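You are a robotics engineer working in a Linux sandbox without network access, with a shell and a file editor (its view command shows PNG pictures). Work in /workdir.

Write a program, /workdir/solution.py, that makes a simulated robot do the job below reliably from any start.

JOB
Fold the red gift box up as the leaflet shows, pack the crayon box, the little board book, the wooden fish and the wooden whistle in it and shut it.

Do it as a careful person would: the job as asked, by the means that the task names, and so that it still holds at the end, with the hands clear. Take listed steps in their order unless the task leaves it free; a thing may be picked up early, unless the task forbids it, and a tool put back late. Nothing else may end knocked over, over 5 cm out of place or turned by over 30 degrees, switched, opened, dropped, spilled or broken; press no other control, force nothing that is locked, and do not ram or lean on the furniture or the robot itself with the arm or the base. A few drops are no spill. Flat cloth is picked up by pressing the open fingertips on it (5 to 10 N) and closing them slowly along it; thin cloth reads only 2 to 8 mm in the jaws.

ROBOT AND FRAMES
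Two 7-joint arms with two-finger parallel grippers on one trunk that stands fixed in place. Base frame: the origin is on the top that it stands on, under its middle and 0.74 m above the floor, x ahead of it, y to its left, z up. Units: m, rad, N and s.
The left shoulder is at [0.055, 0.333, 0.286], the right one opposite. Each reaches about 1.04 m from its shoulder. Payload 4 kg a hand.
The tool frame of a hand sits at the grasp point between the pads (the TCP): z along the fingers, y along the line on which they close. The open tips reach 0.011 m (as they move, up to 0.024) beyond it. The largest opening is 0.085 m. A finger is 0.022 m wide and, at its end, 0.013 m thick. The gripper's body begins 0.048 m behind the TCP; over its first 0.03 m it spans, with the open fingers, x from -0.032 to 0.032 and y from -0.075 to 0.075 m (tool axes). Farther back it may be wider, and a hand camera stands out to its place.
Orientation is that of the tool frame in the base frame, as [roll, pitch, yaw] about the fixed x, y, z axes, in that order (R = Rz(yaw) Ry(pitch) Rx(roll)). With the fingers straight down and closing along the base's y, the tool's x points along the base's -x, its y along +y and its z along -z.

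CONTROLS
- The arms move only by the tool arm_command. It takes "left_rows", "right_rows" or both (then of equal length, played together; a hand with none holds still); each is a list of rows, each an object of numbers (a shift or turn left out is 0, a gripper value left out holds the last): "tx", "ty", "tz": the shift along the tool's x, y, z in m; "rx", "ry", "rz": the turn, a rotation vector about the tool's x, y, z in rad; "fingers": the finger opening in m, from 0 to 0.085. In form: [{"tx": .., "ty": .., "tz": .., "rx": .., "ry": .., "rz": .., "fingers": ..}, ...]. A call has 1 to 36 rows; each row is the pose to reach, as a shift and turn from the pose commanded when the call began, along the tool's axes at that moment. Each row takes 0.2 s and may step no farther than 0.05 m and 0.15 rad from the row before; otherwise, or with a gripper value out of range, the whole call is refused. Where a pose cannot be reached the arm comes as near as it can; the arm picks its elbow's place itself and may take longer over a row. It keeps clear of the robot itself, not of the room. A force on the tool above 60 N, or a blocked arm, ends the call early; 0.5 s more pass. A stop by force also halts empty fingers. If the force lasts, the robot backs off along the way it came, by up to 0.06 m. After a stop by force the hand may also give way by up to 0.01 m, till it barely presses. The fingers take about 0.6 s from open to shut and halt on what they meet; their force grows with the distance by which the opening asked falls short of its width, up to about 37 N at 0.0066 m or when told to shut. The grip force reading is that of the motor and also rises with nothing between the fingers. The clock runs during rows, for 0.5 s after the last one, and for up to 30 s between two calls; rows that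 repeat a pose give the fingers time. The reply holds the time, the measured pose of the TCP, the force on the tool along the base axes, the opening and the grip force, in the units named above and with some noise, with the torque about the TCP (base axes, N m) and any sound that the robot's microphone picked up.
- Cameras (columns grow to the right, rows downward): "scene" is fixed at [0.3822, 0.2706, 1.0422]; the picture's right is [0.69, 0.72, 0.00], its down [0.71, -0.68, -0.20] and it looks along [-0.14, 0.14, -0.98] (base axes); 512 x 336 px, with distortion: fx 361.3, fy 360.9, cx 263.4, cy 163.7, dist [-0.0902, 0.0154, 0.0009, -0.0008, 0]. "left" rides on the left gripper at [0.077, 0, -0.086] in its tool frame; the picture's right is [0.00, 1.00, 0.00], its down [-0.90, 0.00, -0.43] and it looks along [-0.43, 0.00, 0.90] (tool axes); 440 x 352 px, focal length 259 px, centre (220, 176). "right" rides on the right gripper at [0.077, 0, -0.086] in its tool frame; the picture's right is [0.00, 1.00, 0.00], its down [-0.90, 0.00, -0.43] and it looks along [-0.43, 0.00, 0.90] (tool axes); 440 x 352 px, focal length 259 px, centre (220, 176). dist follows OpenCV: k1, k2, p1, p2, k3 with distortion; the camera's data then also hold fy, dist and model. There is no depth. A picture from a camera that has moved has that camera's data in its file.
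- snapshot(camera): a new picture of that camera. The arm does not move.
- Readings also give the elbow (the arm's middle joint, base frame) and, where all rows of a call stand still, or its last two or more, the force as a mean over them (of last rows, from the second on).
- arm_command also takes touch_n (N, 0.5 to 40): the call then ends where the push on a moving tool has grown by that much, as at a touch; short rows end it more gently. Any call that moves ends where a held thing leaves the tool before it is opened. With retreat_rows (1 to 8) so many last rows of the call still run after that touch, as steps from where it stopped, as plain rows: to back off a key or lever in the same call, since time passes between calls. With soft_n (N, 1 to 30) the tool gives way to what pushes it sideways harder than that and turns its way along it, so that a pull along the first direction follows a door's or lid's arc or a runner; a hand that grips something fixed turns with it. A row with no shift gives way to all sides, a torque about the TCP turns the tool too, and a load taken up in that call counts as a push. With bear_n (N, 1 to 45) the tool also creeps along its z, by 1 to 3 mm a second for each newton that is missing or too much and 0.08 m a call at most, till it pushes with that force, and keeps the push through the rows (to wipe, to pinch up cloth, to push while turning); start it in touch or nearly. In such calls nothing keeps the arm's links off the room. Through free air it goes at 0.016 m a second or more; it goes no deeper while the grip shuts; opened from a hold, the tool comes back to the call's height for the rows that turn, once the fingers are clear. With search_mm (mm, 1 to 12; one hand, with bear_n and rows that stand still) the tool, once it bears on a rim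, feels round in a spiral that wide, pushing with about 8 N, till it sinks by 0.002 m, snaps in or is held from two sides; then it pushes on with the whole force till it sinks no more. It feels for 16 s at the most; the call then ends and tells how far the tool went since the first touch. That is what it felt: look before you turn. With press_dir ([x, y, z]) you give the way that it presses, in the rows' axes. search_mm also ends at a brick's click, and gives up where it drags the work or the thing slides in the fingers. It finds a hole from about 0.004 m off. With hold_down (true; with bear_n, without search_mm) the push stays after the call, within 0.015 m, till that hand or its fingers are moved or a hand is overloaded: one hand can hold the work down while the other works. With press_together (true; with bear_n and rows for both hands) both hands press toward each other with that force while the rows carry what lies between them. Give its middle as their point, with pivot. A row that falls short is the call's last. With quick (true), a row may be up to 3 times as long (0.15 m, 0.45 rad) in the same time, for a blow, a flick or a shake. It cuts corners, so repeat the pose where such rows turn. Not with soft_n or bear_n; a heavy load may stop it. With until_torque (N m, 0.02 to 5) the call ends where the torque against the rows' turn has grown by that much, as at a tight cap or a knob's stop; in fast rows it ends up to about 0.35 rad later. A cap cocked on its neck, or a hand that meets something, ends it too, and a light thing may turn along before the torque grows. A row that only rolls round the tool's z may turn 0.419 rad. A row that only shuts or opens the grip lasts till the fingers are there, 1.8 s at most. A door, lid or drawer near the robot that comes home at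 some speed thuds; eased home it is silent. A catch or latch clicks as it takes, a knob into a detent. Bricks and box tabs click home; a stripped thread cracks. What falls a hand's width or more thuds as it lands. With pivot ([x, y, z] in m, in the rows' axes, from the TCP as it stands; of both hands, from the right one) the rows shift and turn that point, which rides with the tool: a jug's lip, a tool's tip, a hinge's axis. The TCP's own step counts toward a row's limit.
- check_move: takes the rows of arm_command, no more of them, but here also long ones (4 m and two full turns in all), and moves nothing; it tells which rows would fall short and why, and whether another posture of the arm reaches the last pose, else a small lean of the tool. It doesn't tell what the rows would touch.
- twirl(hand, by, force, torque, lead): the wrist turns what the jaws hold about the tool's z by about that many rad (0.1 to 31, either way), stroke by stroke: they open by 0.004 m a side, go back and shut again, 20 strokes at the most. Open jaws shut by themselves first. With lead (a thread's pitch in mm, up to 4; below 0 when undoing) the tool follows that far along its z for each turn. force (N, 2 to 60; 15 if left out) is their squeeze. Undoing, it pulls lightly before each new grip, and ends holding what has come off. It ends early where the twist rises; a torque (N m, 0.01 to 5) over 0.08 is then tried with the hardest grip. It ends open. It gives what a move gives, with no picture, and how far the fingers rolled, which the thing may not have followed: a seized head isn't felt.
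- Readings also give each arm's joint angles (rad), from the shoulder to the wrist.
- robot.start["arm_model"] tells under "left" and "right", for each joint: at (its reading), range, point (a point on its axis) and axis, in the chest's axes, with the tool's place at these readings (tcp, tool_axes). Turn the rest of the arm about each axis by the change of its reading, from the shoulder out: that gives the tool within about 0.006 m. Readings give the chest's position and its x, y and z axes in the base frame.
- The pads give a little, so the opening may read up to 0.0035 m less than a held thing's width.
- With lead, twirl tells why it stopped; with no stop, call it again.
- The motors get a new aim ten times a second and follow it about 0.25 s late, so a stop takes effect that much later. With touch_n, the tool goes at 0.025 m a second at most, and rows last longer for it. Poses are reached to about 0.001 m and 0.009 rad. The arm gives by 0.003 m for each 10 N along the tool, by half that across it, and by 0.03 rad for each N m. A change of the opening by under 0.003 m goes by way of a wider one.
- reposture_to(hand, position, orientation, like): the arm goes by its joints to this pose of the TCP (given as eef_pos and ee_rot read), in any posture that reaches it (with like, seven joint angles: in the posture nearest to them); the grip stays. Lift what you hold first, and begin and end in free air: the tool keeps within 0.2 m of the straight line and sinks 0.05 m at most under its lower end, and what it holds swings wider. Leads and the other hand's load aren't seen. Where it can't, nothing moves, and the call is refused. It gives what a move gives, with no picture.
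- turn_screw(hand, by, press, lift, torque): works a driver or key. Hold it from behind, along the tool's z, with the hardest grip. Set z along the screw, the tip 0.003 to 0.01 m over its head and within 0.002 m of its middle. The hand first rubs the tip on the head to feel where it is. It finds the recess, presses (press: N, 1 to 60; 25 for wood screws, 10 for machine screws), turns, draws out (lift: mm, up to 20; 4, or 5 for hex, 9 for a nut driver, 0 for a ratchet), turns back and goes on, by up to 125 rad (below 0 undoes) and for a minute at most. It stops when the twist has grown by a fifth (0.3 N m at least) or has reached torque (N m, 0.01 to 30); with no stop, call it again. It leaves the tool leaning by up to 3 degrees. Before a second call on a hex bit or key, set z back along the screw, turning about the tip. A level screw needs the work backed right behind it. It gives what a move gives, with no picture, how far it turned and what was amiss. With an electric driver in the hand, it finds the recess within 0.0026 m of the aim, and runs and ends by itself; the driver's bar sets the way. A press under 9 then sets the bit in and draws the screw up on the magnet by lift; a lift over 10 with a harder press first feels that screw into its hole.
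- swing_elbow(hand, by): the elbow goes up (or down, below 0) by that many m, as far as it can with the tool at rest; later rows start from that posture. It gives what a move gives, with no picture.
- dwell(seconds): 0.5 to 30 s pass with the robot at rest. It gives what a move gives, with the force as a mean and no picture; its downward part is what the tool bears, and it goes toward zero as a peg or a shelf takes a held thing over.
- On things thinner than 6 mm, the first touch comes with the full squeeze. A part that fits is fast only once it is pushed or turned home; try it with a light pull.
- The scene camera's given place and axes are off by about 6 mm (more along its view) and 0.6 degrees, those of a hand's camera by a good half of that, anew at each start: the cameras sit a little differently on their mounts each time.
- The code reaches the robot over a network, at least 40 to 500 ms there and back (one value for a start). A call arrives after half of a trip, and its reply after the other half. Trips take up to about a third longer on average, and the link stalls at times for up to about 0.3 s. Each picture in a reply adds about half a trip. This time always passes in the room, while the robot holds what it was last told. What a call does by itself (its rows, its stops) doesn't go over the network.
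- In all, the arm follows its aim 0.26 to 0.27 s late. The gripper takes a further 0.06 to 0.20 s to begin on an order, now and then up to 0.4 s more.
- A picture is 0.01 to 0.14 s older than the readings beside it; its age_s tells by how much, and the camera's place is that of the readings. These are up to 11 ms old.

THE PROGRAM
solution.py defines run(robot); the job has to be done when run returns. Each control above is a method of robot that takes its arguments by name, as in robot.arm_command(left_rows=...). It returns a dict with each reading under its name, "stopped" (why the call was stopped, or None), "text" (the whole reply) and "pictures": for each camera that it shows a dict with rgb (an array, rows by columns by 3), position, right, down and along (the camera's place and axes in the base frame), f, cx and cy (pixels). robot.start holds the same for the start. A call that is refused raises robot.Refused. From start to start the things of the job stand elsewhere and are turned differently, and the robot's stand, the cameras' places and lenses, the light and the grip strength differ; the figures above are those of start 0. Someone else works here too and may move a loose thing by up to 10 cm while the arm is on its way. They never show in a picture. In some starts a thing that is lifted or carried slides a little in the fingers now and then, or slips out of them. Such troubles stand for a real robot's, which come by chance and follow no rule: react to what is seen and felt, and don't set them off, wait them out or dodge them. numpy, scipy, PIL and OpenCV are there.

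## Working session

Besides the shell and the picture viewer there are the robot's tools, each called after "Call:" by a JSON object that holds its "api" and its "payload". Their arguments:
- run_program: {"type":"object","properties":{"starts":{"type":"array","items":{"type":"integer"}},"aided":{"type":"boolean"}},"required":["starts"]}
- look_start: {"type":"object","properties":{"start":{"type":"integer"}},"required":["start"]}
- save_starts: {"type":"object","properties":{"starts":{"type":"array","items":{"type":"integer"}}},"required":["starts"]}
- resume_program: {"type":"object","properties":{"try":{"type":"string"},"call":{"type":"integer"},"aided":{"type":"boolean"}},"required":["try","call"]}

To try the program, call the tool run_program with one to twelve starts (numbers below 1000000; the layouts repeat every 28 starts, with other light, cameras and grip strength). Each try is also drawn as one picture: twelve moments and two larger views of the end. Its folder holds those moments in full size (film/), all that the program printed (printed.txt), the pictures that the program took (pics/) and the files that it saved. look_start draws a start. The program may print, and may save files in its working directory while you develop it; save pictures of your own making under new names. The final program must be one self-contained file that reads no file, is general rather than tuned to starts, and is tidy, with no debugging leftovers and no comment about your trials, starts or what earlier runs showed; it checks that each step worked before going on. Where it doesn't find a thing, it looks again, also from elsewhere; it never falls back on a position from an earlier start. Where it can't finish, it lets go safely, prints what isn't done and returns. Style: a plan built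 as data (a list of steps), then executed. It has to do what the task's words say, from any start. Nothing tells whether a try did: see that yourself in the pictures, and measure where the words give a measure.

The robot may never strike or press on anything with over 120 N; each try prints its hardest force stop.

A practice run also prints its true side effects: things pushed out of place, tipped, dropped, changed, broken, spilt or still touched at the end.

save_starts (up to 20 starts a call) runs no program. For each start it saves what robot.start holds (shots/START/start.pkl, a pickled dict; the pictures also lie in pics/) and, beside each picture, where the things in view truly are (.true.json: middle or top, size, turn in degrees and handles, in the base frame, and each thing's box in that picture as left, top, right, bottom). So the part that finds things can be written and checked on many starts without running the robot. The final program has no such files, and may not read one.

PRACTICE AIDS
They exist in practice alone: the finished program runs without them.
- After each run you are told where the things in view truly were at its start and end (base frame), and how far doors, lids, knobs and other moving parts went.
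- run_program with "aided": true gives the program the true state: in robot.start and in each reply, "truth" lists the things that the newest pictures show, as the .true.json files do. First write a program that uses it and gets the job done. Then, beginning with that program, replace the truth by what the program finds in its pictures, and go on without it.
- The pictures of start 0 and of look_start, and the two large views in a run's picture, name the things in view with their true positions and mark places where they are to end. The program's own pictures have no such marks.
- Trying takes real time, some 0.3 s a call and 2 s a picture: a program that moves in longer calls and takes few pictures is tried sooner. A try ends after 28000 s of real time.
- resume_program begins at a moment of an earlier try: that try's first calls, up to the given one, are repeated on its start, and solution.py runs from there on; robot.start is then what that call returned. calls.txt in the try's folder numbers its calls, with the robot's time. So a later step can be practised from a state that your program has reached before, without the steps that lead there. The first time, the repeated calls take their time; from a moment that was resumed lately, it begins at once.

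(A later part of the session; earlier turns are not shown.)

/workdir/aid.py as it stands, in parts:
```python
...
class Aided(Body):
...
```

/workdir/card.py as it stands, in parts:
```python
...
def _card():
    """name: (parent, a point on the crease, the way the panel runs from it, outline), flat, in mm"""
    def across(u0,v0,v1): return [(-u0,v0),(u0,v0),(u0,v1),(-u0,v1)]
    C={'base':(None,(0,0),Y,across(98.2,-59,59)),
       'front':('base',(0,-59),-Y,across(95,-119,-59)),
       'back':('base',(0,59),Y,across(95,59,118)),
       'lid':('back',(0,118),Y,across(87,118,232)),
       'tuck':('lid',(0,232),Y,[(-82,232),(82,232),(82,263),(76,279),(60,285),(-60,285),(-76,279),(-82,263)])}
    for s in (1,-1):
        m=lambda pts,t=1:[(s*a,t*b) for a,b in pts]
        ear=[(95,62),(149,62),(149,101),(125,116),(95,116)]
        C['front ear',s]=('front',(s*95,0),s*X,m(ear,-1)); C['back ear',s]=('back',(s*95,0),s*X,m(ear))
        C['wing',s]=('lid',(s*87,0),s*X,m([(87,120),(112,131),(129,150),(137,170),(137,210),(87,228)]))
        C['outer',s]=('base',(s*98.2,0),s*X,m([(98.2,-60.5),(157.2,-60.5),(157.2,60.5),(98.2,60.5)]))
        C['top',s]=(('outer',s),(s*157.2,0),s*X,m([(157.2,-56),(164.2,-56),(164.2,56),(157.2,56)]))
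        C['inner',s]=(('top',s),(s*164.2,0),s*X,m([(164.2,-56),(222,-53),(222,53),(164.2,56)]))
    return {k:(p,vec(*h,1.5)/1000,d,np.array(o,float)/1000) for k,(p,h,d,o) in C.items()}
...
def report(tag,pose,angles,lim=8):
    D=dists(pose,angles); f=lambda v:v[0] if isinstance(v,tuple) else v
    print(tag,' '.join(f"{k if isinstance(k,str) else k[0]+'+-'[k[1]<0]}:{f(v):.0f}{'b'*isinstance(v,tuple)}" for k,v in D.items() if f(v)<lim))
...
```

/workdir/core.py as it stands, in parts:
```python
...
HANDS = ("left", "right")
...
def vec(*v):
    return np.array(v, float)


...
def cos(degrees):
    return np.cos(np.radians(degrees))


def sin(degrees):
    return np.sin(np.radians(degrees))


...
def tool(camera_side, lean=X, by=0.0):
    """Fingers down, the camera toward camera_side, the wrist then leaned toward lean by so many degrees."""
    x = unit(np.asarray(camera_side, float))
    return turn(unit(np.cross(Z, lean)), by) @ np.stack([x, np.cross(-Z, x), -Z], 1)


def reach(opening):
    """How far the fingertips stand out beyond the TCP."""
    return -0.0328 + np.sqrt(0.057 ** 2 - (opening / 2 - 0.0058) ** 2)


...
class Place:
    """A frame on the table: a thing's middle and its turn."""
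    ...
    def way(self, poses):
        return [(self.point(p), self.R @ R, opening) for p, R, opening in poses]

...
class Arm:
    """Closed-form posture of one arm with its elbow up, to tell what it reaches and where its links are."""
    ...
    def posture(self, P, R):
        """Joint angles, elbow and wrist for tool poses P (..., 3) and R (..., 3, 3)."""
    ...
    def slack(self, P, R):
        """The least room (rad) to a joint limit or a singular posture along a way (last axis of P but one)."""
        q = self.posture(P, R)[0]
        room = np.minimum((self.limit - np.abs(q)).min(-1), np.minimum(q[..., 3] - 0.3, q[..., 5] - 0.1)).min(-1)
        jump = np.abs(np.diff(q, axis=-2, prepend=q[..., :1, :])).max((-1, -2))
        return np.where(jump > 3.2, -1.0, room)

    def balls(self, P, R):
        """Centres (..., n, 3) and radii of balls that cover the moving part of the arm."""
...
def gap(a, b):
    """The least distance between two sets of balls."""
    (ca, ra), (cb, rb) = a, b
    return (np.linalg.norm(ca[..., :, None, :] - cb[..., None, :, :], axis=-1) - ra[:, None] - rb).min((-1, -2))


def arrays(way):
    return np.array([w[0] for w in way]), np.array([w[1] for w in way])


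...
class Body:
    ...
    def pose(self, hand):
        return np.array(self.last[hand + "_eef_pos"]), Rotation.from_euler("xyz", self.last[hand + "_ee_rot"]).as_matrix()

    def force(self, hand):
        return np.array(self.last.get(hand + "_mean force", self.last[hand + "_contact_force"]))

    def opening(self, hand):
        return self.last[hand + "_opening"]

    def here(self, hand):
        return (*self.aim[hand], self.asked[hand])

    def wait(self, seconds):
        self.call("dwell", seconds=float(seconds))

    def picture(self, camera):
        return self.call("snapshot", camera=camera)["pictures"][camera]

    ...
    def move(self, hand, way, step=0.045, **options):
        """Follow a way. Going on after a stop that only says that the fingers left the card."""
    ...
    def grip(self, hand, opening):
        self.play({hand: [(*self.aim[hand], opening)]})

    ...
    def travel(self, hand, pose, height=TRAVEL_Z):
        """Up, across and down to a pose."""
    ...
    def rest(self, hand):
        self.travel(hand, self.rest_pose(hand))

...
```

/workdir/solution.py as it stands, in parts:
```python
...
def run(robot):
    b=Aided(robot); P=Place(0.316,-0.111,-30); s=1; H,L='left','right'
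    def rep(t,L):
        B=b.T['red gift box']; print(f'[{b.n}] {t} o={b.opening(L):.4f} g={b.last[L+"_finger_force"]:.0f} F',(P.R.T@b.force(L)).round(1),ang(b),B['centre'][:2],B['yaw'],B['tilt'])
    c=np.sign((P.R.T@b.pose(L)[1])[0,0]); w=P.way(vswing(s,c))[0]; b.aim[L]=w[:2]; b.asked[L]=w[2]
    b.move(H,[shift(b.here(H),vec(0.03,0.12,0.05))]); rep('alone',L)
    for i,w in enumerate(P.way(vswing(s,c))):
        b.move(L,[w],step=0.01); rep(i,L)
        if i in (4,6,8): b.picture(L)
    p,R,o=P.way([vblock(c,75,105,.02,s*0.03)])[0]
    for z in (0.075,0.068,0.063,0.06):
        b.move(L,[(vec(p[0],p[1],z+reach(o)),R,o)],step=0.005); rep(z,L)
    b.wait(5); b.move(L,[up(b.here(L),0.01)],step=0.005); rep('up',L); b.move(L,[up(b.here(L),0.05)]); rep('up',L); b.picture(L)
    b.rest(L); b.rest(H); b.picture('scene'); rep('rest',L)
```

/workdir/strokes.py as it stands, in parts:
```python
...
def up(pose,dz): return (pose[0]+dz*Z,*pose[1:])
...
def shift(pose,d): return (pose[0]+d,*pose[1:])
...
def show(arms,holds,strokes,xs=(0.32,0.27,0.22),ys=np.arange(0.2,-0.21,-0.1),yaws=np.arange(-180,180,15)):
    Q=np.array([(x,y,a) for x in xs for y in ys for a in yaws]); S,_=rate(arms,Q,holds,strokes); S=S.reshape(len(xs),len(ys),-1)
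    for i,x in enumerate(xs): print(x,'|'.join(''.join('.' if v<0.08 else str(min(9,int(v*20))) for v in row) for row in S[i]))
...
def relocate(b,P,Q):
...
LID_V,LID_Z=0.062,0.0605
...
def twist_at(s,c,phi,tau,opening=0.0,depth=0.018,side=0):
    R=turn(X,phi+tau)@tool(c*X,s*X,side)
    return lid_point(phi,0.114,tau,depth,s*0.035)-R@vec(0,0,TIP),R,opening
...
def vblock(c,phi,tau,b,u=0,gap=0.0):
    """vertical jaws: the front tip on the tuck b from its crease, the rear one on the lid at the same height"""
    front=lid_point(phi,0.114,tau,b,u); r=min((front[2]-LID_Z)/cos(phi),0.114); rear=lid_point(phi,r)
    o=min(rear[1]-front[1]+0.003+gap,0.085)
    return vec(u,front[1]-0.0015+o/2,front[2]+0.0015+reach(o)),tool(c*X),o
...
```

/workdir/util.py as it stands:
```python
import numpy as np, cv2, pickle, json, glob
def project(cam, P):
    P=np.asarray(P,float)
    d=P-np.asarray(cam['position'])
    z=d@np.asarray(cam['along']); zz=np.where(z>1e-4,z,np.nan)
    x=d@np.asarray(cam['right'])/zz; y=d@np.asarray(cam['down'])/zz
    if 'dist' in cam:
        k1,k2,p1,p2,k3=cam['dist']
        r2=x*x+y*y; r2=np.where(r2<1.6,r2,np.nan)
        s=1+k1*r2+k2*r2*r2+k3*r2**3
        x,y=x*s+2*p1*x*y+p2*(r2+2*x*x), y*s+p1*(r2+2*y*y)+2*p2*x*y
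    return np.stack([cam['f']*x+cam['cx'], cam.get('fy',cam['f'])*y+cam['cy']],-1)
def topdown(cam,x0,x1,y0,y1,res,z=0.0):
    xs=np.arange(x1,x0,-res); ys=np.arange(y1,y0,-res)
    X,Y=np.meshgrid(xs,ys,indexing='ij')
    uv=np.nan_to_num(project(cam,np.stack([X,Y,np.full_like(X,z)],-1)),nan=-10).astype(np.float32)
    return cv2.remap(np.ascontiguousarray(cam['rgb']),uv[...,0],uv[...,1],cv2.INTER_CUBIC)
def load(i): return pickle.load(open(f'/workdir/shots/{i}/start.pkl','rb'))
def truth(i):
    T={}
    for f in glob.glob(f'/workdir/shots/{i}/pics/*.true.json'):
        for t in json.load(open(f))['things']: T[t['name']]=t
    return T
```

Call:
{"api": "resume_program", "payload": {"try": "035_start24", "call": 290, "aided": true}}

```text
start 24: the program ran to its end; ended at 761 s after 25 calls; force stops 0; side effects: none; picture: runs/036_start24/film.png
truly, at the start (base frame, m): red gift box middle [0.237, -0.106, 0.002], turned 101.0 degrees; crayon box middle [0.267, 0.136, 0.009], turned -35.0 degrees; red gift box inside top [0.234, -0.107, 0.003], turned 101.0 degrees; little board book middle [0.087, 0.101, 0.009], turned -121.0 degrees; wooden fish middle [0.274, 0.302, 0.009], turned 110.0 degrees; wooden whistle middle [-0.005, 0.179, 0.009], turned -171.0 degrees; red gift box front wall middle [0.324, -0.089, 0.002], turned to 0.0 degrees (shut 90.0, open 0.0); red gift box left front ear middle [0.347, -0.207, 0.002], turned to -0.0 degrees (shut 90.0, open 0.0); red gift box right front ear middle [0.299, 0.03, 0.002], turned to -0.0 degrees (shut 90.0, open 0.0); red gift box left outer wall middle [0.263, -0.231, 0.002], turned to -0.0 degrees (shut 90.0, open 0.0); red gift box left wall top middle [0.269, -0.264, 0.002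], turned to 0.0 degrees (shut 90.0, open 0.0); red gift box right outer wall middle [0.212, 0.02, 0.002], turned to -0.0 degrees (shut 90.0, open 0.0); red gift box left inner wall middle [0.276, -0.295, 0.002], turned to 0.0 degrees (shut 90.0, open 0.0); red gift box right wall top middle [0.206, 0.052, 0.002], turned to -0.0 degrees (shut 90.0, open 0.0); red gift box back wall middle [0.151, -0.123, 0.002], turned to -0.0 degrees (shut 90.0, open 0.0); red gift box right inner wall middle [0.199, 0.083, 0.002], turned to 0.0 degrees (shut 90.0, open 0.0)
truly, at the end (base frame, m): crayon box middle [0.267, 0.136, 0.009], turned -35.0 degrees; little board book middle [0.087, 0.101, 0.009], turned -121.0 degrees; wooden fish middle [0.274, 0.302, 0.009], turned 110.0 degrees; wooden whistle middle [-0.005, 0.179, 0.009], turned -171.0 degrees; red gift box tuck flap middle [0.299, -0.14, 0.12], turned to 56.0 degrees (shut 90.0, open 0.0); small candle middle [0.185, -0.805, 0.036], turned 90.0 degrees; red gift box right wall top middle [0.411, -0.147, 0.061], turned to 81.0 degrees (shut 90.0, open 0.0); pillar middle [0.125, -0.815, 0.083], turned 90.0 degrees
truly, parts that move: red gift box front wall turns from 90 (shut) to 0 (open) degrees: 0 at the start, 0 to 90.1 on the way, 90.1 at the end; red gift box left front ear turns from 90 (shut) to 0 (open) degrees: -0 at the start, -0 to -0 on the way, -0 at the end; red gift box right front ear turns from 90 (shut) to 0 (open) degrees: -0 at the start, -0 to -0 on the way, -0 at the end; red gift box left outer wall turns from 90 (shut) to 0 (open) degrees: -0 at the start, -0 to -0 on the way, -0 at the end; red gift box left wall top turns from 90 (shut) to 0 (open) degrees: 0 at the start, 0 to 83.4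 on the way, 83.3 at the end; red gift box right outer wall turns from 90 (shut) to 0 (open) degrees: -0 at the start, -0 to 89.6 on the way, 89.6 at the end; red gift box left inner wall turns from 90 (shut) to 0 (open) degrees: 0 at the start, 0 to 95.9 on the way, 95.9 at the end; red gift box right wall top turns from 90 (shut) to 0 (open) degrees: -0 at the start, -0 to 81 on the way, 81 at the end
[1] alone o=0.0359 g=1 F [-1.1  0.4  4.6] bw=86 lid=14 tuck=106 rw=98 lw=86 [0.316, -0.084] -56.0 2
[2] 0 o=0.0359 g=0 F [-0.7  0.2  5.2] bw=86 lid=14 tuck=106 rw=98 lw=86 [0.316, -0.084] -56.0 2
[3] 1 o=0.0361 g=3 F [-0.2 -0.4  6. ] bw=91 lid=20 tuck=105 rw=98 lw=86 [0.316, -0.085] -56.0 6
[4] 2 o=0.0378 g=2 F [-1.   0.3  2.8] bw=91 lid=27 tuck=97 rw=98 lw=86 [0.329, -0.091] -45.0 0
[5] 3 o=0.0402 g=1 F [0.1 0.3 3.1] bw=91 lid=38 tuck=89 rw=98 lw=87 [0.331, -0.092] -40.0 0
[6] 4 o=0.0471 g=2 F [-1.2 -0.8  3.6] bw=91 lid=46 tuck=83 rw=98 lw=88 [0.333, -0.091] -39.0 0
[8] 5 o=0.0507 g=1 F [-0.2 -0.9  2.6] bw=91 lid=55 tuck=74 rw=98 lw=88 [0.334, -0.09] -38.0 0
[9] 6 o=0.0552 g=1 F [-0.1  0.   2.2] bw=91 lid=62 tuck=67 rw=98 lw=88 [0.335, -0.089] -38.0 0
[11] 7 o=0.0592 g=1 F [-0.2 -0.6  3. ] bw=91 lid=67 tuck=62 rw=98 lw=88 [0.335, -0.088] -38.0 0
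[12] 8 o=0.0515 g=1 F [-0.9  0.5  0.5] bw=91 lid=71 tuck=63 rw=98 lw=89 [0.332, -0.094] -36.0 0
[14] 9 o=0.0509 g=0 F [ 0.5 -0.3  1. ] bw=91 lid=74 tuck=62 rw=98 lw=89 [0.33, -0.098] -36.0 0
[15] 0.075 o=0.0786 g=0 F [ 0.1 -0.   3.1] bw=91 lid=74 tuck=62 rw=98 lw=89 [0.333, -0.091] -35.0 0
[16] 0.068 o=0.0790 g=1 F [ 0.6 -0.3  3.2] bw=91 lid=79 tuck=62 rw=98 lw=89 [0.333, -0.091] -35.0 0
[17] 0.063 o=0.0790 g=1 F [-0.1 -0.5  2.3] bw=91 lid=84 tuck=62 rw=98 lw=89 [0.333, -0.091] -35.0 0
[18] 0.06 o=0.0796 g=3 F [-1.9  1.5  6.5] bw=91 lid=85 tuck=57 rw=98 lw=89 [0.333, -0.091] -35.0 0
[20] up o=0.0785 g=0 F [ 0.6 -0.1  1.7] bw=91 lid=80 tuck=56 rw=98 lw=89 [0.333, -0.092] -35.0 0
[21] up o=0.0780 g=0 F [ 0.4 -0.6  0.3] bw=91 lid=52 tuck=56 rw=98 lw=89 [0.333, -0.092] -35.0 0
[25] rest o=0.0848 g=0 F [ 0.2  0.5 -0.3] tuck=56 rw=98 [0.333, -0.092] -35.0 0
```

```bash
cd /workdir && sed -i "s|b.move(H,\[shift(b.here(H),vec(0.03,0.12,0.05))\])|b.move(H,[shift(b.here(H),P.R@vec(-0.02,-0.05,0.01)),shift(b.here(H),P.R@vec(-0.14,-0.06,0.06))])|" solution.py && grep alone solution.py
```

```text
    b.move(H,[shift(b.here(H),P.R@vec(-0.02,-0.05,0.01)),shift(b.here(H),P.R@vec(-0.14,-0.06,0.06))]); rep('alone',L)
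```

Call:
{"api": "resume_program", "payload": {"try": "035_start24", "call": 290, "aided": true}}

```text
start 24: the program ran to its end; ended at 764 s after 26 calls; force stops 0; side effects: none; picture: runs/037_start24/film.png
truly, at the start (base frame, m): red gift box middle [0.237, -0.106, 0.002], turned 101.0 degrees; crayon box middle [0.267, 0.136, 0.009], turned -35.0 degrees; red gift box inside top [0.234, -0.107, 0.003], turned 101.0 degrees; little board book middle [0.087, 0.101, 0.009], turned -121.0 degrees; wooden fish middle [0.274, 0.302, 0.009], turned 110.0 degrees; wooden whistle middle [-0.005, 0.179, 0.009], turned -171.0 degrees; red gift box front wall middle [0.324, -0.089, 0.002], turned to 0.0 degrees (shut 90.0, open 0.0); red gift box left front ear middle [0.347, -0.207, 0.002], turned to -0.0 degrees (shut 90.0, open 0.0); red gift box right front ear middle [0.299, 0.03, 0.002], turned to -0.0 degrees (shut 90.0, open 0.0); red gift box left outer wall middle [0.263, -0.231, 0.002], turned to -0.0 degrees (shut 90.0, open 0.0); red gift box left wall top middle [0.269, -0.264, 0.002], turned to 0.0 degrees (shut 90.0, open 0.0); red gift box right outer wall middle [0.212, 0.02, 0.002], turned to -0.0 degrees (shut 90.0, open 0.0); red gift box left inner wall middle [0.276, -0.295, 0.002], turned to 0.0 degrees (shut 90.0, open 0.0); red gift box right wall top middle [0.206, 0.052, 0.002], turned to -0.0 degrees (shut 90.0, open 0.0); red gift box back wall middle [0.151, -0.123, 0.002], turned to -0.0 degrees (shut 90.0, open 0.0); red gift box right inner wall middle [0.199, 0.083, 0.002], turned to 0.0 degrees (shut 90.0, open 0.0)
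truly, at the end (base frame, m): red gift box middle [0.324, -0.096, 0.002], turned -29.0 degrees; crayon box middle [0.267, 0.136, 0.009], turned -35.0 degrees; red gift box inside top [0.326, -0.093, 0.003], turned -29.0 degrees; little board book middle [0.087, 0.101, 0.009], turned -121.0 degrees; wooden fish middle [0.274, 0.302, 0.009], turned 110.0 degrees; wooden whistle middle [-0.005, 0.179, 0.009], turned -171.0 degrees; red gift box tuck flap middle [0.299, -0.143, 0.123], turned to 67.7 degrees (shut 90.0, open 0.0); small candle middle [0.185, -0.805, 0.036], turned 90.0 degrees; pillar middle [0.125, -0.815, 0.083], turned 90.0 degrees; red gift box right wall top middle [0.408, -0.142, 0.061], turned to 81.0 degrees (shut 90.0, open 0.0)
truly, parts that move: red gift box front wall turns from 90 (shut) to 0 (open) degrees: 0 at the start, 0 to 90.1 on the way, 90 at the end; red gift box left front ear turns from 90 (shut) to 0 (open) degrees: -0 at the start, -0 to 89.5 on the way, 89.5 at the end; red gift box right front ear turns from 90 (shut) to 0 (open) degrees: -0 at the start, -0 to -0 on the way, -0 at the end; red gift box left outer wall turns from 90 (shut) to 0 (open) degrees: -0 at the start, -0 to 89.6 on the way, 89.6 at the end; red gift box left wall top turns from 90 (shut) to 0 (open) degrees: 0 at the start, 0 to 83.4 on the way, 83.1 at the end; red gift box right outer wall turns from 90 (shut) to 0 (open) degrees: -0 at the start, -0 to 89.6 on the way, 89.6 at the end; red gift box left inner wall turns from 90 (shut) to 0 (open) degrees: 0 at the start, 0 to 96.1 on the way, 96.1 at the end; red gift box right wall top turns from 90 (shut) to 0 (open) degrees: -0 at the start, -0 to 81 on the way, 81 at the end
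[1] alone o=0.0362 g=2 F [-0.8 -0.1  5.4] bw=84 lid=14 tuck=106 rw=98 [0.316, -0.111] -30.0 0
[2] 0 o=0.0362 g=1 F [-0.2 -0.4  5.5] bw=84 lid=14 tuck=106 rw=98 [0.316, -0.111] -30.0 0
[3] 1 o=0.0362 g=1 F [ 1.5 -0.2  6.1] bw=87 lid=18 tuck=111 rw=98 [0.316, -0.111] -30.0 0
[4] 2 o=0.0373 g=0 F [ 0.2 -0.1  3.3] bw=89 lid=21 tuck=111 rw=98 [0.315, -0.111] -30.0 0
[5] 3 o=0.0418 g=4 F [0.7 0.5 6.1] bw=90 lid=26 tuck=112 rw=98 [0.315, -0.111] -30.0 0
[6] 4 o=0.0466 g=4 F [-0.3 -0.6  4.9] bw=91 lid=33 tuck=113 rw=98 [0.315, -0.111] -30.0 0
[8] 5 o=0.0507 g=4 F [0.8 0.4 4.1] bw=91 lid=42 tuck=114 rw=98 [0.315, -0.11] -30.0 0
[9] 6 o=0.0563 g=3 F [ 0.8 -2.   6.8] bw=91 lid=50 tuck=110 rw=98 [0.316, -0.108] -30.0 0
[11] 7 o=0.0603 g=4 F [-0.2 -1.6  6.7] bw=91 lid=57 tuck=107 rw=98 [0.317, -0.106] -30.0 0
[12] 8 o=0.0526 g=7 F [-0.7  0.6  6. ] bw=91 lid=62 tuck=115 rw=98 [0.316, -0.107] -30.0 0
[14] 9 o=0.0520 g=17 F [-0.5  3.1 10. ] bw=91 lid=64 tuck=116 rw=98 [0.315, -0.111] -30.0 0
[15] 0.075 o=0.0795 g=4 F [-0.4 -1.9  5.3] bw=91 lid=68 tuck=88 rw=98 [0.32, -0.101] -30.0 0
[16] 0.068 o=0.0797 g=4 F [-1.7 -1.   5.2] bw=91 lid=75 tuck=86 rw=98 [0.321, -0.1] -30.0 0
[17] 0.063 o=0.0807 g=10 F [ 0.7 -2.7 11. ] bw=91 lid=77 tuck=83 rw=98 [0.321, -0.1] -30.0 0
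[18] 0.06 o=0.0812 g=12 F [-1.5 -1.6 13.1] bw=91 lid=78 tuck=82 rw=98 [0.321, -0.1] -30.0 0
[21] up o=0.0780 g=0 F [-0.4 -0.7  1.8] bw=91 lid=79 tuck=68 rw=98 [0.324, -0.095] -28.0 0
[22] up o=0.0780 g=0 F [ 0.3 -0.6  0.6] bw=91 lid=48 tuck=68 rw=98 [0.324, -0.096] -29.0 0
[26] rest o=0.0845 g=0 F [-0.1 -0.2 -0.2] tuck=68 rw=98 [0.324, -0.096] -29.0 0
```

```bash
cd /workdir && python -c "
import glob,cv2,numpy as np
f=[x for x in sorted(glob.glob('runs/037_start24/pics/*.png')) if 'scene' not in x]; print(f)
ims=[cv2.imread(x) for x in f]
cv2.imwrite('v/a.png',np.vstack([np.hstack(ims[:2]),np.hstack(ims[2:4])]))"
```

```text
['runs/037_start24/pics/352_right.png', 'runs/037_start24/pics/355_right.png', 'runs/037_start24/pics/358_right.png', 'runs/037_start24/pics/368_right.png']
```

View /workdir/v/a.png

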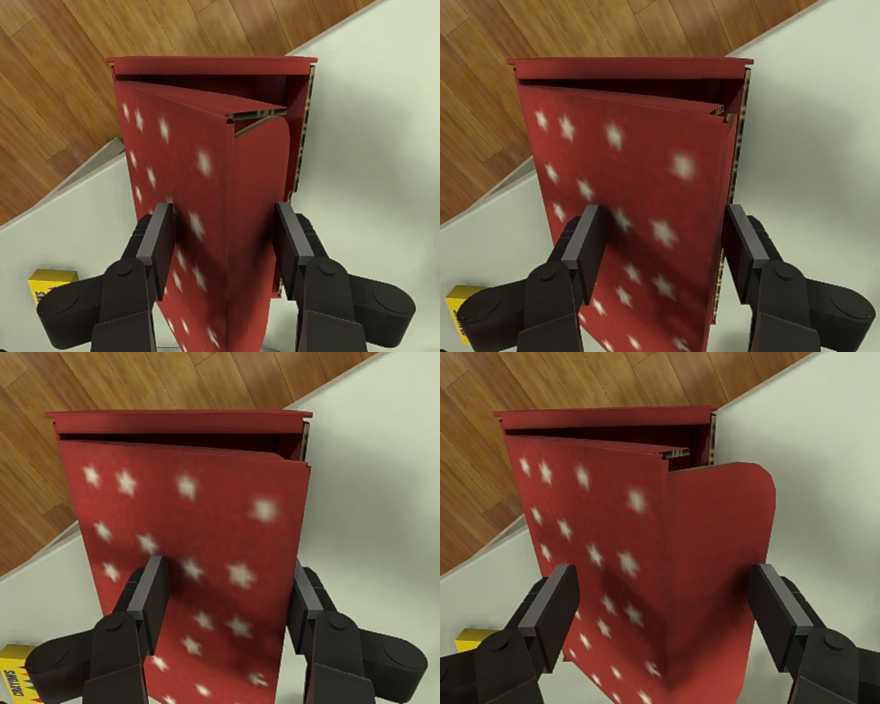

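```bash
cd /workdir
cat >> strokes.py <<'E'
def lid_face(phi,r,u):
    hinge=vec(u,np.interp(phi,[0,30],[0.063,0.0585]),LID_Z)
    return hinge+r*vec(0,-sin(phi),cos(phi))+0.0015*vec(0,cos(phi),sin(phi))
def tuck_face(phi,tau,b,u):
    a=phi+tau
    return lid_face(phi,0.114,u)-0.0015*vec(0,cos(phi),sin(phi))+b*vec(0,-sin(a),cos(a))+0.0015*vec(0,cos(a),sin(a))
def span(c,rear,front):
    d=rear-front; o=float(np.linalg.norm(d)); R=tool(c*X,-Y,np.degrees(np.arctan2(d[2],d[1])))
    return (rear+front)/2-R@vec(0,0,reach(o)),R,o
def vswing(s,c):
    u=s*0.03
    return [span(c,lid_face(p,0.114-a,u),tuck_face(p,t,b,u)) for p,t,a,b in ((0,112,.013,.035),(15,112,.022,.035),(30,112,.032,.035),(42,113,.042,.034),(52,114,.05,.033),(60,114,.052,.032),(66,113,.052,.031),(72,110,.052,.029))]
def vshut(s,c):
    u=s*0.03
    return [span(c,lid_face(p,0.062,u),lid_face(p,0.062,u)+o*vec(0,-cos(l),-sin(l))) for p,o,l in ((73,.064,5),(74,.075,0),(80,.075,0),(85,.075,0),(90,.075,0),(93,.075,0))]
E
cat > solution.py <<'E'
import sys; sys.path.insert(0,'/workdir')
from aid import *
from strokes import *
def ang(b):
    return ' '.join('%s=%d'%(k,round(b.T[n]['now'])) for k,n in (('bw','back wall'),('lid','lid'),('tuck','tuck flap'),('rw','right lid wing'),('lw','left lid wing')) if n in b.T and any(t is b.T[n] for t in b.seen))
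def run(robot):
    b=Aided(robot); P=Place(0.316,-0.111,-30); s=1; H,L='left','right'
    def rep(t,L):
        B=b.T['red gift box']; print(f'[{b.n}] {t} o={b.opening(L):.4f} g={b.last[L+"_finger_force"]:.0f} F',(P.R.T@b.force(L)).round(1),ang(b),B['centre'][:2],B['yaw'],B['tilt'])
    c=np.sign((P.R.T@b.pose(L)[1])[0,0]); w=P.way([vblock(c,0,112,.035,s*.03)])[0]; b.aim[L]=w[:2]; b.asked[L]=w[2]
    b.move(H,[shift(b.here(H),P.R@vec(-0.02,-0.05,0.01)),shift(b.here(H),P.R@vec(-0.14,-0.06,0.06))]); rep('alone',L)
    for i,w in enumerate(P.way(vswing(s,c)+vshut(s,c))):
        b.move(L,[w],step=0.01); rep(i,L)
        if i in (7,9,13): b.picture(L)
    b.wait(10); rep('held',L); b.move(L,[up(b.here(L),0.008)],step=0.005); rep('up',L); b.move(L,[up(b.here(L),0.05)]); rep('up',L); b.picture(L)
    b.wait(20); rep('later',L)
    b.rest(L); b.rest(H); b.picture('scene'); rep('rest',L)
E
python -c "
from strokes import *
for w in vswing(1,1)+vshut(1,1): print(w[0].round(4),w[1][:,2].round(2),round(w[2],4))"
```

```text
[0.03   0.0481 0.1852] [ 0.   -0.04 -1.  ] 0.0345
[0.03   0.021  0.1731] [ 0.   -0.03 -1.  ] 0.036
[ 0.03   -0.001   0.1548] [ 0.   -0.01 -1.  ] 0.04
[ 0.03   -0.011   0.1367] [ 0. -0. -1.] 0.0449
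[ 0.03   -0.0168  0.1209] [ 0.    0.04 -1.  ] 0.0498
[ 0.03   -0.0226  0.1098] [ 0.    0.14 -0.99] 0.0511
[ 0.03   -0.0271  0.1016] [ 0.    0.22 -0.98] 0.0514
[ 0.03   -0.0308  0.0935] [ 0.    0.27 -0.96] 0.0524
[ 0.03   -0.0338  0.095 ] [ 0.    0.09 -1.  ] 0.064
[ 0.03   -0.0382  0.0936] [ 0.  0. -1.] 0.075
[ 0.03   -0.0398  0.0873] [ 0.  0. -1.] 0.075
[ 0.03   -0.0406  0.082 ] [ 0.  0. -1.] 0.075
[ 0.03   -0.041   0.0766] [ 0.  0. -1.] 0.075
[ 0.03   -0.041   0.0733] [ 0.  0. -1.] 0.075
```

Call:
{"api": "resume_program", "payload": {"try": "035_start24", "call": 290, "aided": true}}

```text
start 24: the program ran to its end; ended at 786 s after 26 calls; force stops 0; side effects: none; picture: runs/038_start24/film.png
truly, at the start (base frame, m): red gift box middle [0.237, -0.106, 0.002], turned 101.0 degrees; crayon box middle [0.267, 0.136, 0.009], turned -35.0 degrees; red gift box inside top [0.234, -0.107, 0.003], turned 101.0 degrees; little board book middle [0.087, 0.101, 0.009], turned -121.0 degrees; wooden fish middle [0.274, 0.302, 0.009], turned 110.0 degrees; wooden whistle middle [-0.005, 0.179, 0.009], turned -171.0 degrees; red gift box front wall middle [0.324, -0.089, 0.002], turned to 0.0 degrees (shut 90.0, open 0.0); red gift box left front ear middle [0.347, -0.207, 0.002], turned to -0.0 degrees (shut 90.0, open 0.0); red gift box right front ear middle [0.299, 0.03, 0.002], turned to -0.0 degrees (shut 90.0, open 0.0); red gift box left outer wall middle [0.263, -0.231, 0.002], turned to -0.0 degrees (shut 90.0, open 0.0); red gift box left wall top middle [0.269, -0.264, 0.002], turned to 0.0 degrees (shut 90.0, open 0.0); red gift box right outer wall middle [0.212, 0.02, 0.002], turned to -0.0 degrees (shut 90.0, open 0.0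); red gift box left inner wall middle [0.276, -0.295, 0.002], turned to 0.0 degrees (shut 90.0, open 0.0); red gift box right wall top middle [0.206, 0.052, 0.002], turned to -0.0 degrees (shut 90.0, open 0.0); red gift box back wall middle [0.151, -0.123, 0.002], turned to -0.0 degrees (shut 90.0, open 0.0); red gift box right inner wall middle [0.199, 0.083, 0.002], turned to 0.0 degrees (shut 90.0, open 0.0)
truly, at the end (base frame, m): red gift box middle [0.32, -0.107, 0.002], turned -31.0 degrees; crayon box middle [0.267, 0.136, 0.009], turned -35.0 degrees; red gift box inside top [0.322, -0.104, 0.003], turned -31.0 degrees; little board book middle [0.087, 0.101, 0.009], turned -121.0 degrees; wooden fish middle [0.274, 0.302, 0.009], turned 110.0 degrees; wooden whistle middle [-0.005, 0.179, 0.009], turned -171.0 degrees; red gift box tuck flap middle [0.288, -0.16, 0.119], turned to 52.0 degrees (shut 90.0, open 0.0); red gift box right wall top middle [0.401, -0.157, 0.061], turned to 81.0 degrees (shut 90.0, open 0.0); small candle middle [0.185, -0.805, 0.036], turned 90.0 degrees
truly, parts that move: red gift box front wall turns from 90 (shut) to 0 (open) degrees: 0 at the start, 0 to 90.4 on the way, 90.4 at the end; red gift box left front ear turns from 90 (shut) to 0 (open) degrees: -0 at the start, -0 to 89.5 on the way, 89.5 at the end; red gift box right front ear turns from 90 (shut) to 0 (open) degrees: -0 at the start, -0 to 89.5 on the way, 89.5 at the end; red gift box left outer wall turns from 90 (shut) to 0 (open) degrees: -0 at the start, -0 to 89.6 on the way, 89.6 at the end; red gift box left wall top turns from 90 (shut) to 0 (open) degrees: 0 at the start, 0 to 83.4 on the way, 83.1 at the end; red gift box right outer wall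 turns from 90 (shut) to 0 (open) degrees: -0 at the start, -0 to 89.6 on the way, 89.6 at the end; red gift box left inner wall turns from 90 (shut) to 0 (open) degrees: 0 at the start, 0 to 96.1 on the way, 96.1 at the end; red gift box right wall top turns from 90 (shut) to 0 (open) degrees: -0 at the start, -0 to 81 on the way, 81 at the end
[1] alone o=0.0362 g=2 F [-0.8 -0.1  5.4] bw=84 lid=14 tuck=106 rw=98 [0.316, -0.111] -30.0 0
[2] 0 o=0.0353 g=2 F [ 0.6 -0.7  5.9] bw=84 lid=13 tuck=108 rw=98 [0.316, -0.111] -30.0 0
[3] 1 o=0.0369 g=1 F [-1.  -0.3  4.2] bw=88 lid=22 tuck=110 rw=98 [0.315, -0.111] -30.0 0
[4] 2 o=0.0406 g=3 F [-0.4 -0.7  4.9] bw=89 lid=31 tuck=107 rw=98 [0.315, -0.111] -30.0 0
[5] 3 o=0.0459 g=3 F [-1.   0.6  2.4] bw=89 lid=45 tuck=103 rw=98 [0.317, -0.107] -30.0 0
[6] 4 o=0.0507 g=2 F [-0.3 -0.7  3.2] bw=90 lid=56 tuck=94 rw=98 [0.32, -0.102] -30.0 0
[7] 5 o=0.0507 g=4 F [-1.6 -0.2  1.3] bw=91 lid=62 tuck=94 rw=98 [0.32, -0.1] -30.0 0
[8] 6 o=0.0504 g=3 F [-0.4  0.   1.9] bw=91 lid=68 tuck=92 rw=98 [0.321, -0.101] -30.0 0
[9] 7 o=0.0517 g=2 F [0.5 1.  1.6] bw=91 lid=73 tuck=84 rw=98 [0.322, -0.098] -30.0 0
[11] 8 o=0.0645 g=0 F [-1.1 -0.3  2.1] bw=91 lid=73 tuck=64 rw=98 [0.322, -0.101] -30.0 0
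[12] 9 o=0.0757 g=2 F [0.6 0.7 2.8] bw=91 lid=74 tuck=64 rw=98 [0.321, -0.101] -30.0 0
[14] 10 o=0.0757 g=2 F [0.5 1.5 3. ] bw=91 lid=79 tuck=64 rw=98 [0.322, -0.101] -30.0 0
[15] 11 o=0.0757 g=1 F [0.4 0.8 1.6] bw=91 lid=84 tuck=64 rw=98 [0.321, -0.101] -30.0 0
[16] 12 o=0.0764 g=3 F [-1.1  0.3  7.1] bw=91 lid=85 tuck=55 rw=98 [0.321, -0.102] -30.0 0
[17] 13 o=0.0778 g=5 F [-3.1  3.  11.2] bw=91 lid=86 tuck=50 rw=98 [0.321, -0.102] -30.0 0
[19] held o=0.0773 g=5 F [-2.3  2.6 10.6] bw=91 lid=86 tuck=47 rw=98 [0.321, -0.102] -30.0 0
[20] up o=0.0757 g=1 F [-0.3  0.5  1.4] bw=91 lid=84 tuck=51 rw=98 [0.321, -0.103] -30.0 0
[21] up o=0.0757 g=0 F [ 0.  -1.3  0. ] bw=91 lid=54 tuck=52 rw=98 [0.32, -0.107] -31.0 0
[23] later o=0.0757 g=0 F [0. 0. 0.] bw=91 lid=54 tuck=52 rw=98 [0.32, -0.107] -31.0 0
[26] rest o=0.0853 g=0 F [ 0.1  0.3 -0.1] tuck=52 rw=98 [0.32, -0.107] -31.0 0
```

```bash
cd /workdir
cat >> strokes.py <<'E'
def back_stop(u=0.0,v=0.0615,lean=40):
    R=tool(Y,Y,lean)
    return vec(u,v,0.045)-R@vec(-0.011,0,reach(0.06)),R,0.06
def twist(s,c,side=0): return [twist_at(s,c,2-13*t,78*t,side=side) for t in np.linspace(0,1,9)]
def vform(s,c): return [vblock(c,-6,t,0.034,s*0.015,g) for t,g in ((20,.02),(40,.015),(60,.01),(80,.005),(95,.002),(112,0))]
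def closing():
    return [back_stop()],[[twist(s,c,sd) for s,sd in ((0,0),(1,25),(-1,25)) for c in (1,-1)],[vform(0,c)+vswing(0,c)+vshut(0,c) for c in (1,-1)]]
E
cat > t1.py <<'E'
from strokes import *; from card import *; from util import *
A={'front':90,'back':86,'lid':-9,'tuck':78}
for s in (1,-1): A.update({('front ear',s):90,('back ear',s):90,('outer',s):90,('top',s):90,('inner',s):90,('wing',s):95})
report('stop',back_stop(),A,60)
st=load(24); arms={h:Arm(st,h) for h in HANDS}
print('     '+'|'.join(['-180  -90   0     90    ']*5))
show(arms,*closing())
E
python t1.py
```

```text
stop table:31 base:34 back:-1 lid:6 tuck:15 back ear+:37 wing+:22 outer+:39 top+:37 inner+:36 back ear-:37 wing-:22 outer-:39 top-:37 inner-:36
     -180  -90   0     90    |-180  -90   0     90    |-180  -90   0     90    |-180  -90   0     90    |-180  -90   0     90    /workdir/core.py:16: RuntimeWarning: invalid value encountered in divide
  return v / np.linalg.norm(v, axis=-1, keepdims=True)
Traceback (most recent call last):
  File "/workdir/t1.py", line 7, in <module>
    show(arms,*closing())
    ~~~~^^^^^^^^^^^^^^^^^
  File "/workdir/strokes.py", line 66, in show
    for i,x in enumerate(xs): print(x,'|'.join(''.join('.' if v<0.08 else str(min(9,int(v*20))) for v in row) for row in S[i]))
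                                      ~~~~~~~~^^^^^^^^^^^^^^^^^^^^^^^^^^^^^^^^^^^^^^^^^^^^^^^^^^^^^^^^^^^^^^^^^^^^^^^^^^^^^^^^
  File "/workdir/strokes.py", line 66, in <genexpr>
    for i,x in enumerate(xs): print(x,'|'.join(''.join('.' if v<0.08 else str(min(9,int(v*20))) for v in row) for row in S[i]))
                                               ~~~~~~~^^^^^^^^^^^^^^^^^^^^^^^^^^^^^^^^^^^^^^^^^^^^^^^^^^^^^^^
  File "/workdir/strokes.py", line 66, in <genexpr>
    for i,x in enumerate(xs): print(x,'|'.join(''.join('.' if v<0.08 else str(min(9,int(v*20))) for v in row) for row in S[i]))
                                                                                    ~~~^^^^^^
ValueError: cannot convert float NaN to integer
```

```bash
cd /workdir && sed -i 's/R=turn(X,phi+tau)@tool(c\*X,s\*X,side)/R=turn(X,phi+tau)@tool(c*X,X,s*side)/' strokes.py && python t1.py
```

```text
stop table:31 base:34 back:-1 lid:6 tuck:15 back ear+:37 wing+:22 outer+:39 top+:37 inner+:36 back ear-:37 wing-:22 outer-:39 top-:37 inner-:36
     -180  -90   0     90    |-180  -90   0     90    |-180  -90   0     90    |-180  -90   0     90    |-180  -90   0     90    
0.32 2........2222........2.2|22.......222............|.21.......12............|.222.......22...........|2222........22.2........
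0.27 .........222............|..........22............|.2.........2............|.22.....................|.222....................
0.22 .........121............|........................|........................|........................|.121....................
```

```bash
cd /workdir && cat > t2.py <<'E'
from strokes import *; from card import *; from util import *
np.set_printoptions(precision=2,suppress=True,linewidth=200)
st=load(24); arms={h:Arm(st,h) for h in HANDS}
holds,strokes=closing()
for q in ((.32,0,0),(.32,0,-15),(.32,0,-30),(.32,0,-60),(.32,0,-90),(.32,0.1,-30),(.32,-.1,-30),(.32,-.1,0)):
    P=Place(*q); h=P.way(holds)
    print(q,'H',arms['left'].slack(*arrays(h)).round(2),arms['left'].posture(*h[0][:2])[0])
    hb=arms['left'].balls(*h[0][:2])
    for ways in strokes:
        print('   ',[(round(float(arms['right'].slack(*arrays(P.way(w)))),2),round(float(gap(arms['right'].balls(*arrays(P.way(w))),hb).min()),3)) for w in ways])
E
python t2.py
```

```text
(0.32, 0, 0) H 0.07 [ 0.19  0.72 -0.    2.46 -1.8   0.71  0.06]
    [(0.11, 0.031), (-1.0, 0.031), (0.49, 0.041), (-1.0, 0.041), (-1.0, 0.041), (-1.0, 0.041)]
    [(0.29, 0.001), (0.07, 0.001)]
(0.32, 0, -15) H 0.3 [ 0.17  0.73 -0.    2.23 -1.28  0.73 -0.27]
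    [(-0.07, 0.031), (-1.0, 0.031), (0.45, 0.041), (-1.0, 0.041), (-1.0, 0.041), (-0.22, 0.041)]
    [(0.18, 0.001), (0.18, 0.001)]
(0.32, 0, -30) H 0.54 [ 0.21  0.79 -0.    1.99 -0.93  0.87 -0.46]
    [(-0.18, 0.031), (-1.0, 0.031), (0.22, 0.041), (-1.0, 0.041), (-1.0, 0.041), (-0.03, 0.041)]
    [(0.1, 0.001), (0.1, 0.001)]
(0.32, 0, -60) H 0.82 [ 0.36  0.94  0.    1.52 -0.56  1.22 -0.54]
    [(-1.0, 0.031), (-0.08, 0.031), (-0.21, 0.041), (-1.0, 0.041), (-1.0, -0.034), (0.43, -0.034)]
    [(0.17, 0.001), (0.17, 0.001)]
(0.32, 0, -90) H 0.47 [ 0.55  1.11  0.    1.08 -0.34  1.57 -0.44]
    [(-1.0, 0.019), (0.28, -0.004), (-1.0, 0.041), (-1.0, 0.041), (-1.0, -0.095), (0.42, -0.095)]
    [(-1.0, 0.001), (0.4, -0.032)]
(0.32, 0.1, -30) H 0.51 [-0.03  0.78 -0.    2.02 -0.76  0.92 -0.37]
    [(-0.05, 0.031), (-1.0, 0.031), (0.33, 0.041), (-1.0, 0.041), (-1.0, 0.013), (0.29, 0.013)]
    [(0.22, 0.001), (0.22, 0.001)]
(0.32, -0.1, -30) H 0.65 [ 0.44  0.82 -0.    1.88 -1.04  0.84 -0.61]
    [(-0.34, 0.031), (-1.0, 0.031), (0.21, 0.041), (-1.0, 0.041), (-1.0, 0.041), (-0.38, 0.041)]
    [(0.06, 0.001), (0.06, 0.001)]
(0.32, -0.1, 0) H 0.18 [ 0.52  0.72 -0.    2.35 -2.01  0.66 -0.1 ]
    [(0.06, 0.031), (-1.0, 0.031), (0.57, 0.041), (-1.0, 0.041), (-1.0, 0.041), (-1.0, 0.041)]
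    [(0.19, 0.001), (-1.0, 0.001)]
```

```bash
cd /workdir && cat > solution.py <<'E'
import sys; sys.path.insert(0,'/workdir')
from aid import *
from strokes import *
def ang(b):
    return ' '.join('%s=%d'%(k,round(b.T[n]['now'])) for k,n in (('bw','back wall'),('lid','lid'),('tuck','tuck flap'),('rw','right lid wing'),('lw','left lid wing')) if n in b.T and any(t is b.T[n] for t in b.seen))
def run(robot):
    b=Aided(robot); P=Place(0.316,-0.111,-30); s=0; c=1; H,L='left','right'
    def rep(t,L):
        B=b.T['red gift box']; print(f'[{b.n}] {t} o={b.opening(L):.4f} g={b.last[L+"_finger_force"]:.0f} F',(P.R.T@b.force(L)).round(1),(P.R.T@b.force(H)).round(1),ang(b),B['centre'][:2],B['yaw'],B['tilt'])
    P=relocate(b,P,(0.315,-0.03,-10))
    stop,away=P.way([back_stop(),back_stop(v=0.1)])
    b.travel(H,shift(away,P.R@vec(0,0.02,0.02))); b.move(H,[away,stop],step=0.02)
    tw=P.way(twist(1,1,25))
    b.travel(L,(*tw[0][:2],0.04)); b.picture(L); b.grip(L,0.0); rep('pinched',L)
    b.move(L,tw[:5]); rep('half',L); b.move(L,tw[5:]); rep('twisted',L)
    b.move(L,tw[:4:-1]); b.grip(L,0.04); p,R,o=b.here(L); b.move(L,[(p-0.06*R[:,2],R,o)]); rep('let go',L)
    b.move(H,[away])
    way=P.way(vform(s,c))
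    b.travel(L,up(way[0],0.02)); b.picture(L)
    for i,w in enumerate(way):
        b.move(L,[w],step=0.01); rep(i,L)
    for i,w in enumerate(P.way(vswing(s,c)+vshut(s,c))):
        b.move(L,[w],step=0.01); rep(i,L)
        if i==1: b.move(H,[stop],step=0.02)
        if i in (7,9,13): b.picture(L)
    b.wait(10); rep('held',L); b.move(L,[up(b.here(L),0.008)],step=0.005); rep('up',L); b.move(L,[up(b.here(L),0.05)]); rep('up',L); b.picture(L)
    b.wait(20); rep('later',L)
    b.move(H,[away]); b.rest(L); b.rest(H); b.picture('scene'); rep('rest',L)
E
python mock.py -24
```

```text
   !! call 28 left slack 0.22 gap 0.010 q [ 0.27  0.72 -0.    2.3  -1.52  0.7  -0.18]
   !! call 29 right slack 0.62 gap 0.010 q [ 0.87  0.39  0.    1.91  0.01  0.84 -1.05]

calls 52
```

Call:
{"api": "resume_program", "payload": {"try": "034_start24", "call": 267, "aided": true}}

```text
start 24: the program ran to its end; ended at 802 s after 56 calls; force stops 0; side effects: none; picture: runs/039_start24/film.png
truly, at the start (base frame, m): red gift box middle [0.237, -0.106, 0.002], turned 101.0 degrees; crayon box middle [0.267, 0.136, 0.009], turned -35.0 degrees; red gift box inside top [0.234, -0.107, 0.003], turned 101.0 degrees; little board book middle [0.087, 0.101, 0.009], turned -121.0 degrees; wooden fish middle [0.274, 0.302, 0.009], turned 110.0 degrees; wooden whistle middle [-0.005, 0.179, 0.009], turned -171.0 degrees; red gift box front wall middle [0.324, -0.089, 0.002], turned to 0.0 degrees (shut 90.0, open 0.0); red gift box left front ear middle [0.347, -0.207, 0.002], turned to -0.0 degrees (shut 90.0, open 0.0); red gift box right front ear middle [0.299, 0.03, 0.002], turned to -0.0 degrees (shut 90.0, open 0.0); red gift box left outer wall middle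 [0.263, -0.231, 0.002], turned to -0.0 degrees (shut 90.0, open 0.0); red gift box left wall top middle [0.269, -0.264, 0.002], turned to 0.0 degrees (shut 90.0, open 0.0); red gift box right outer wall middle [0.212, 0.02, 0.002], turned to -0.0 degrees (shut 90.0, open 0.0); red gift box left inner wall middle [0.276, -0.295, 0.002], turned to 0.0 degrees (shut 90.0, open 0.0); red gift box right wall top middle [0.206, 0.052, 0.002], turned to -0.0 degrees (shut 90.0, open 0.0); red gift box back wall middle [0.151, -0.123, 0.002], turned to -0.0 degrees (shut 90.0, open 0.0); red gift box right inner wall middle [0.199, 0.083, 0.002], turned to 0.0 degrees (shut 90.0, open 0.0)
truly, at the end (base frame, m): red gift box middle [0.282, -0.19, 0.002], turned -5.0 degrees; crayon box middle [0.267, 0.136, 0.009], turned -35.0 degrees; red gift box inside top [0.282, -0.186, 0.003], turned -5.0 degrees; little board book middle [0.087, 0.101, 0.009], turned -121.0 degrees; wooden fish middle [0.274, 0.302, 0.009], turned 110.0 degrees; wooden whistle middle [-0.005, 0.179, 0.009], turned -171.0 degrees; red gift box tuck flap middle [0.283, -0.184, 0.187], turned to 37.3 degrees (shut 90.0, open 0.0); red gift box front wall middle [0.278, -0.249, 0.031], turned to 90.0 degrees (shut 90.0, open 0.0); red gift box right wall top middle [0.377, -0.198, 0.061], turned to 81.0 degrees (shut 90.0, open 0.0); red gift box lid middle [0.286, -0.148, 0.116], turned to 14.0 degrees (shut 90.0, open 0.0); red gift box right outer wall middle [0.38, -0.198, 0.031], turned to 89.6 degrees (shut 90.0, open 0.0); red gift box left wall top middle [0.187, -0.183, 0.061], turned to 83.3 degrees (shut 90.0, open 0.0); small candle middle [0.185, -0.805, 0.036], turned 90.0 degrees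; pillar middle [0.125, -0.815, 0.083], turned 90.0 degrees; red gift box left inner wall middle [0.191, -0.183, 0.032], turned to 96.0 degrees (shut 90.0, open 0.0)
truly, parts that move: red gift box front wall turns from 90 (shut) to 0 (open) degrees: 0 at the start, 0 to 90.1 on the way, 90 at the end; red gift box left front ear turns from 90 (shut) to 0 (open) degrees: -0 at the start, -0 to -0 on the way, -0 at the end; red gift box right front ear turns from 90 (shut) to 0 (open) degrees: -0 at the start, -0 to -0 on the way, -0 at the end; red gift box left outer wall turns from 90 (shut) to 0 (open) degrees: -0 at the start, -0 to -0 on the way, -0 at the end; red gift box left wall top turns from 90 (shut) to 0 (open) degrees: 0 at the start, 0 to 83.4 on the way, 83.3 at the end; red gift box right outer wall turns from 90 (shut) to 0 (open) degrees: -0 at the start, -0 to 89.6 on the way, 89.6 at the end; red gift box left inner wall turns from 90 (shut) to 0 (open) degrees: 0 at the start, 0 to 96 on the way, 96 at the end; red gift box right wall top turns from 90 (shut) to 0 (open) degrees: -0 at the start, -0 to 81 on the way, 81 at the end
0.5 -0.3  0.4] bw=87 lid=6 tuck=37 rw=98 lw=96 [0.311, -0.038] -9.0 0
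[25] 3 o=0.0408 g=0 F [-0.2  0.5  1.1] [ 0.6  0.1 -1.2] bw=87 lid=12 tuck=37 rw=98 lw=96 [0.311, -0.038] -9.0 0
[26] 4 o=0.0385 g=0 F [-0.4  0.4  1.3] [ 0.6 -0.2  0. ] bw=87 lid=14 tuck=37 rw=98 lw=96 [0.311, -0.039] -10.0 0
[27] 5 o=0.0346 g=0 F [0.5 0.1 0. ] [-0.4  0.3 -0.2] bw=87 lid=8 tuck=37 rw=98 lw=96 [0.307, -0.057] -11.0 0
[28] 0 o=0.0346 g=0 F [-0.4 -0.6 -1.1] [ 0.   0.3 -0.2] bw=87 lid=8 tuck=37 rw=98 lw=96 [0.306, -0.066] -12.0 0
[29] 1 o=0.0360 g=0 F [0.7 0.9 0.9] [ 0.5 -0.2 -0.8] bw=87 lid=15 tuck=38 rw=98 lw=96 [0.303, -0.084] -13.0 0
[31] 2 o=0.0409 g=2 F [ 1.  -0.9  4.7] [-0.1 -0.3  0.6] bw=90 lid=23 tuck=43 rw=98 lw=96 [0.302, -0.089] -13.0 0
[32] 3 o=0.0441 g=0 F [ 0.5 -0.  -0.6] [ 0.6 -0.6  0.4] bw=91 lid=17 tuck=37 rw=98 lw=96 [0.293, -0.128] -8.0 0
[33] 4 o=0.0499 g=0 F [-0.8 -0.  -1. ] [-0.1  0.5 -0.2] bw=91 lid=12 tuck=37 rw=98 lw=96 [0.284, -0.168] -1.0 0
[34] 5 o=0.0516 g=0 F [-0.7  0.3  1.2] [ 0.2 -0.3 -0.2] bw=91 lid=12 tuck=37 rw=98 lw=96 [0.284, -0.168] -1.0 0
[35] 6 o=0.0516 g=0 F [0.3 0.6 1. ] [-0.1 -0.2  0.1] bw=91 lid=13 tuck=37 rw=98 lw=96 [0.284, -0.17] -2.0 0
[36] 7 o=0.0522 g=0 F [ 0.2  0.5 -0.7] [-0.4 -0.2  0.1] bw=91 lid=13 tuck=37 rw=98 lw=96 [0.283, -0.179] -4.0 0
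[38] 8 o=0.0642 g=0 F [-0.1  0.7  0.8] [ 0.5 -0.   0. ] bw=91 lid=13 tuck=37 rw=98 lw=96 [0.283, -0.183] -4.0 0
[39] 9 o=0.0755 g=0 F [ 0.4 -0.7  0.2] [-0.4  0.3  0.1] bw=91 lid=13 tuck=37 rw=98 lw=96 [0.283, -0.183] -4.0 0
[41] 10 o=0.0755 g=0 F [0.9 0.4 0.3] [-0.3  0.   1.2] bw=91 lid=14 tuck=37 rw=98 lw=96 [0.283, -0.185] -4.0 0
[42] 11 o=0.0755 g=0 F [0.5 0.3 0.3] [0.2 0.8 1.1] bw=91 lid=14 tuck=37 rw=98 lw=96 [0.282, -0.189] -4.0 0
[43] 12 o=0.0755 g=0 F [-0.1 -0.4  0.7] [-0.1  0.3  0. ] bw=91 lid=14 tuck=37 rw=98 lw=96 [0.282, -0.19] -5.0 0
[44] 13 o=0.0755 g=0 F [ 0.7 -0.2 -0.3] [0.3 0.1 0.6] bw=91 lid=14 tuck=37 rw=98 lw=96 [0.282, -0.19] -5.0 0
[46] held o=0.0755 g=0 F [ 0.  0. -0.] [-0.  0.  0.] bw=91 lid=14 tuck=37 rw=98 lw=96 [0.282, -0.19] -5.0 0
[47] up o=0.0755 g=0 F [-0.4 -0.1  0.1] [0.4 0.1 0.4] bw=91 lid=14 tuck=37 rw=98 lw=96 [0.282, -0.19] -5.0 0
[48] up o=0.0755 g=0 F [ 0.2 -0.2  0.1] [-0.6 -0.8  0.4] bw=91 lid=14 tuck=37 rw=98 lw=96 [0.282, -0.19] -5.0 0
[50] later o=0.0755 g=0 F [-0.  0.  0.] [ 0.   0.  -0.1] bw=91 lid=14 tuck=37 rw=98 lw=96 [0.282, -0.19] -5.0 0
[56] rest o=0.0851 g=0 F [-0.6 -0.1  0.4] [ 0.1 -0.2 -0.1] lid=14 tuck=37 rw=98 [0.282, -0.19] -5.0 0
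```

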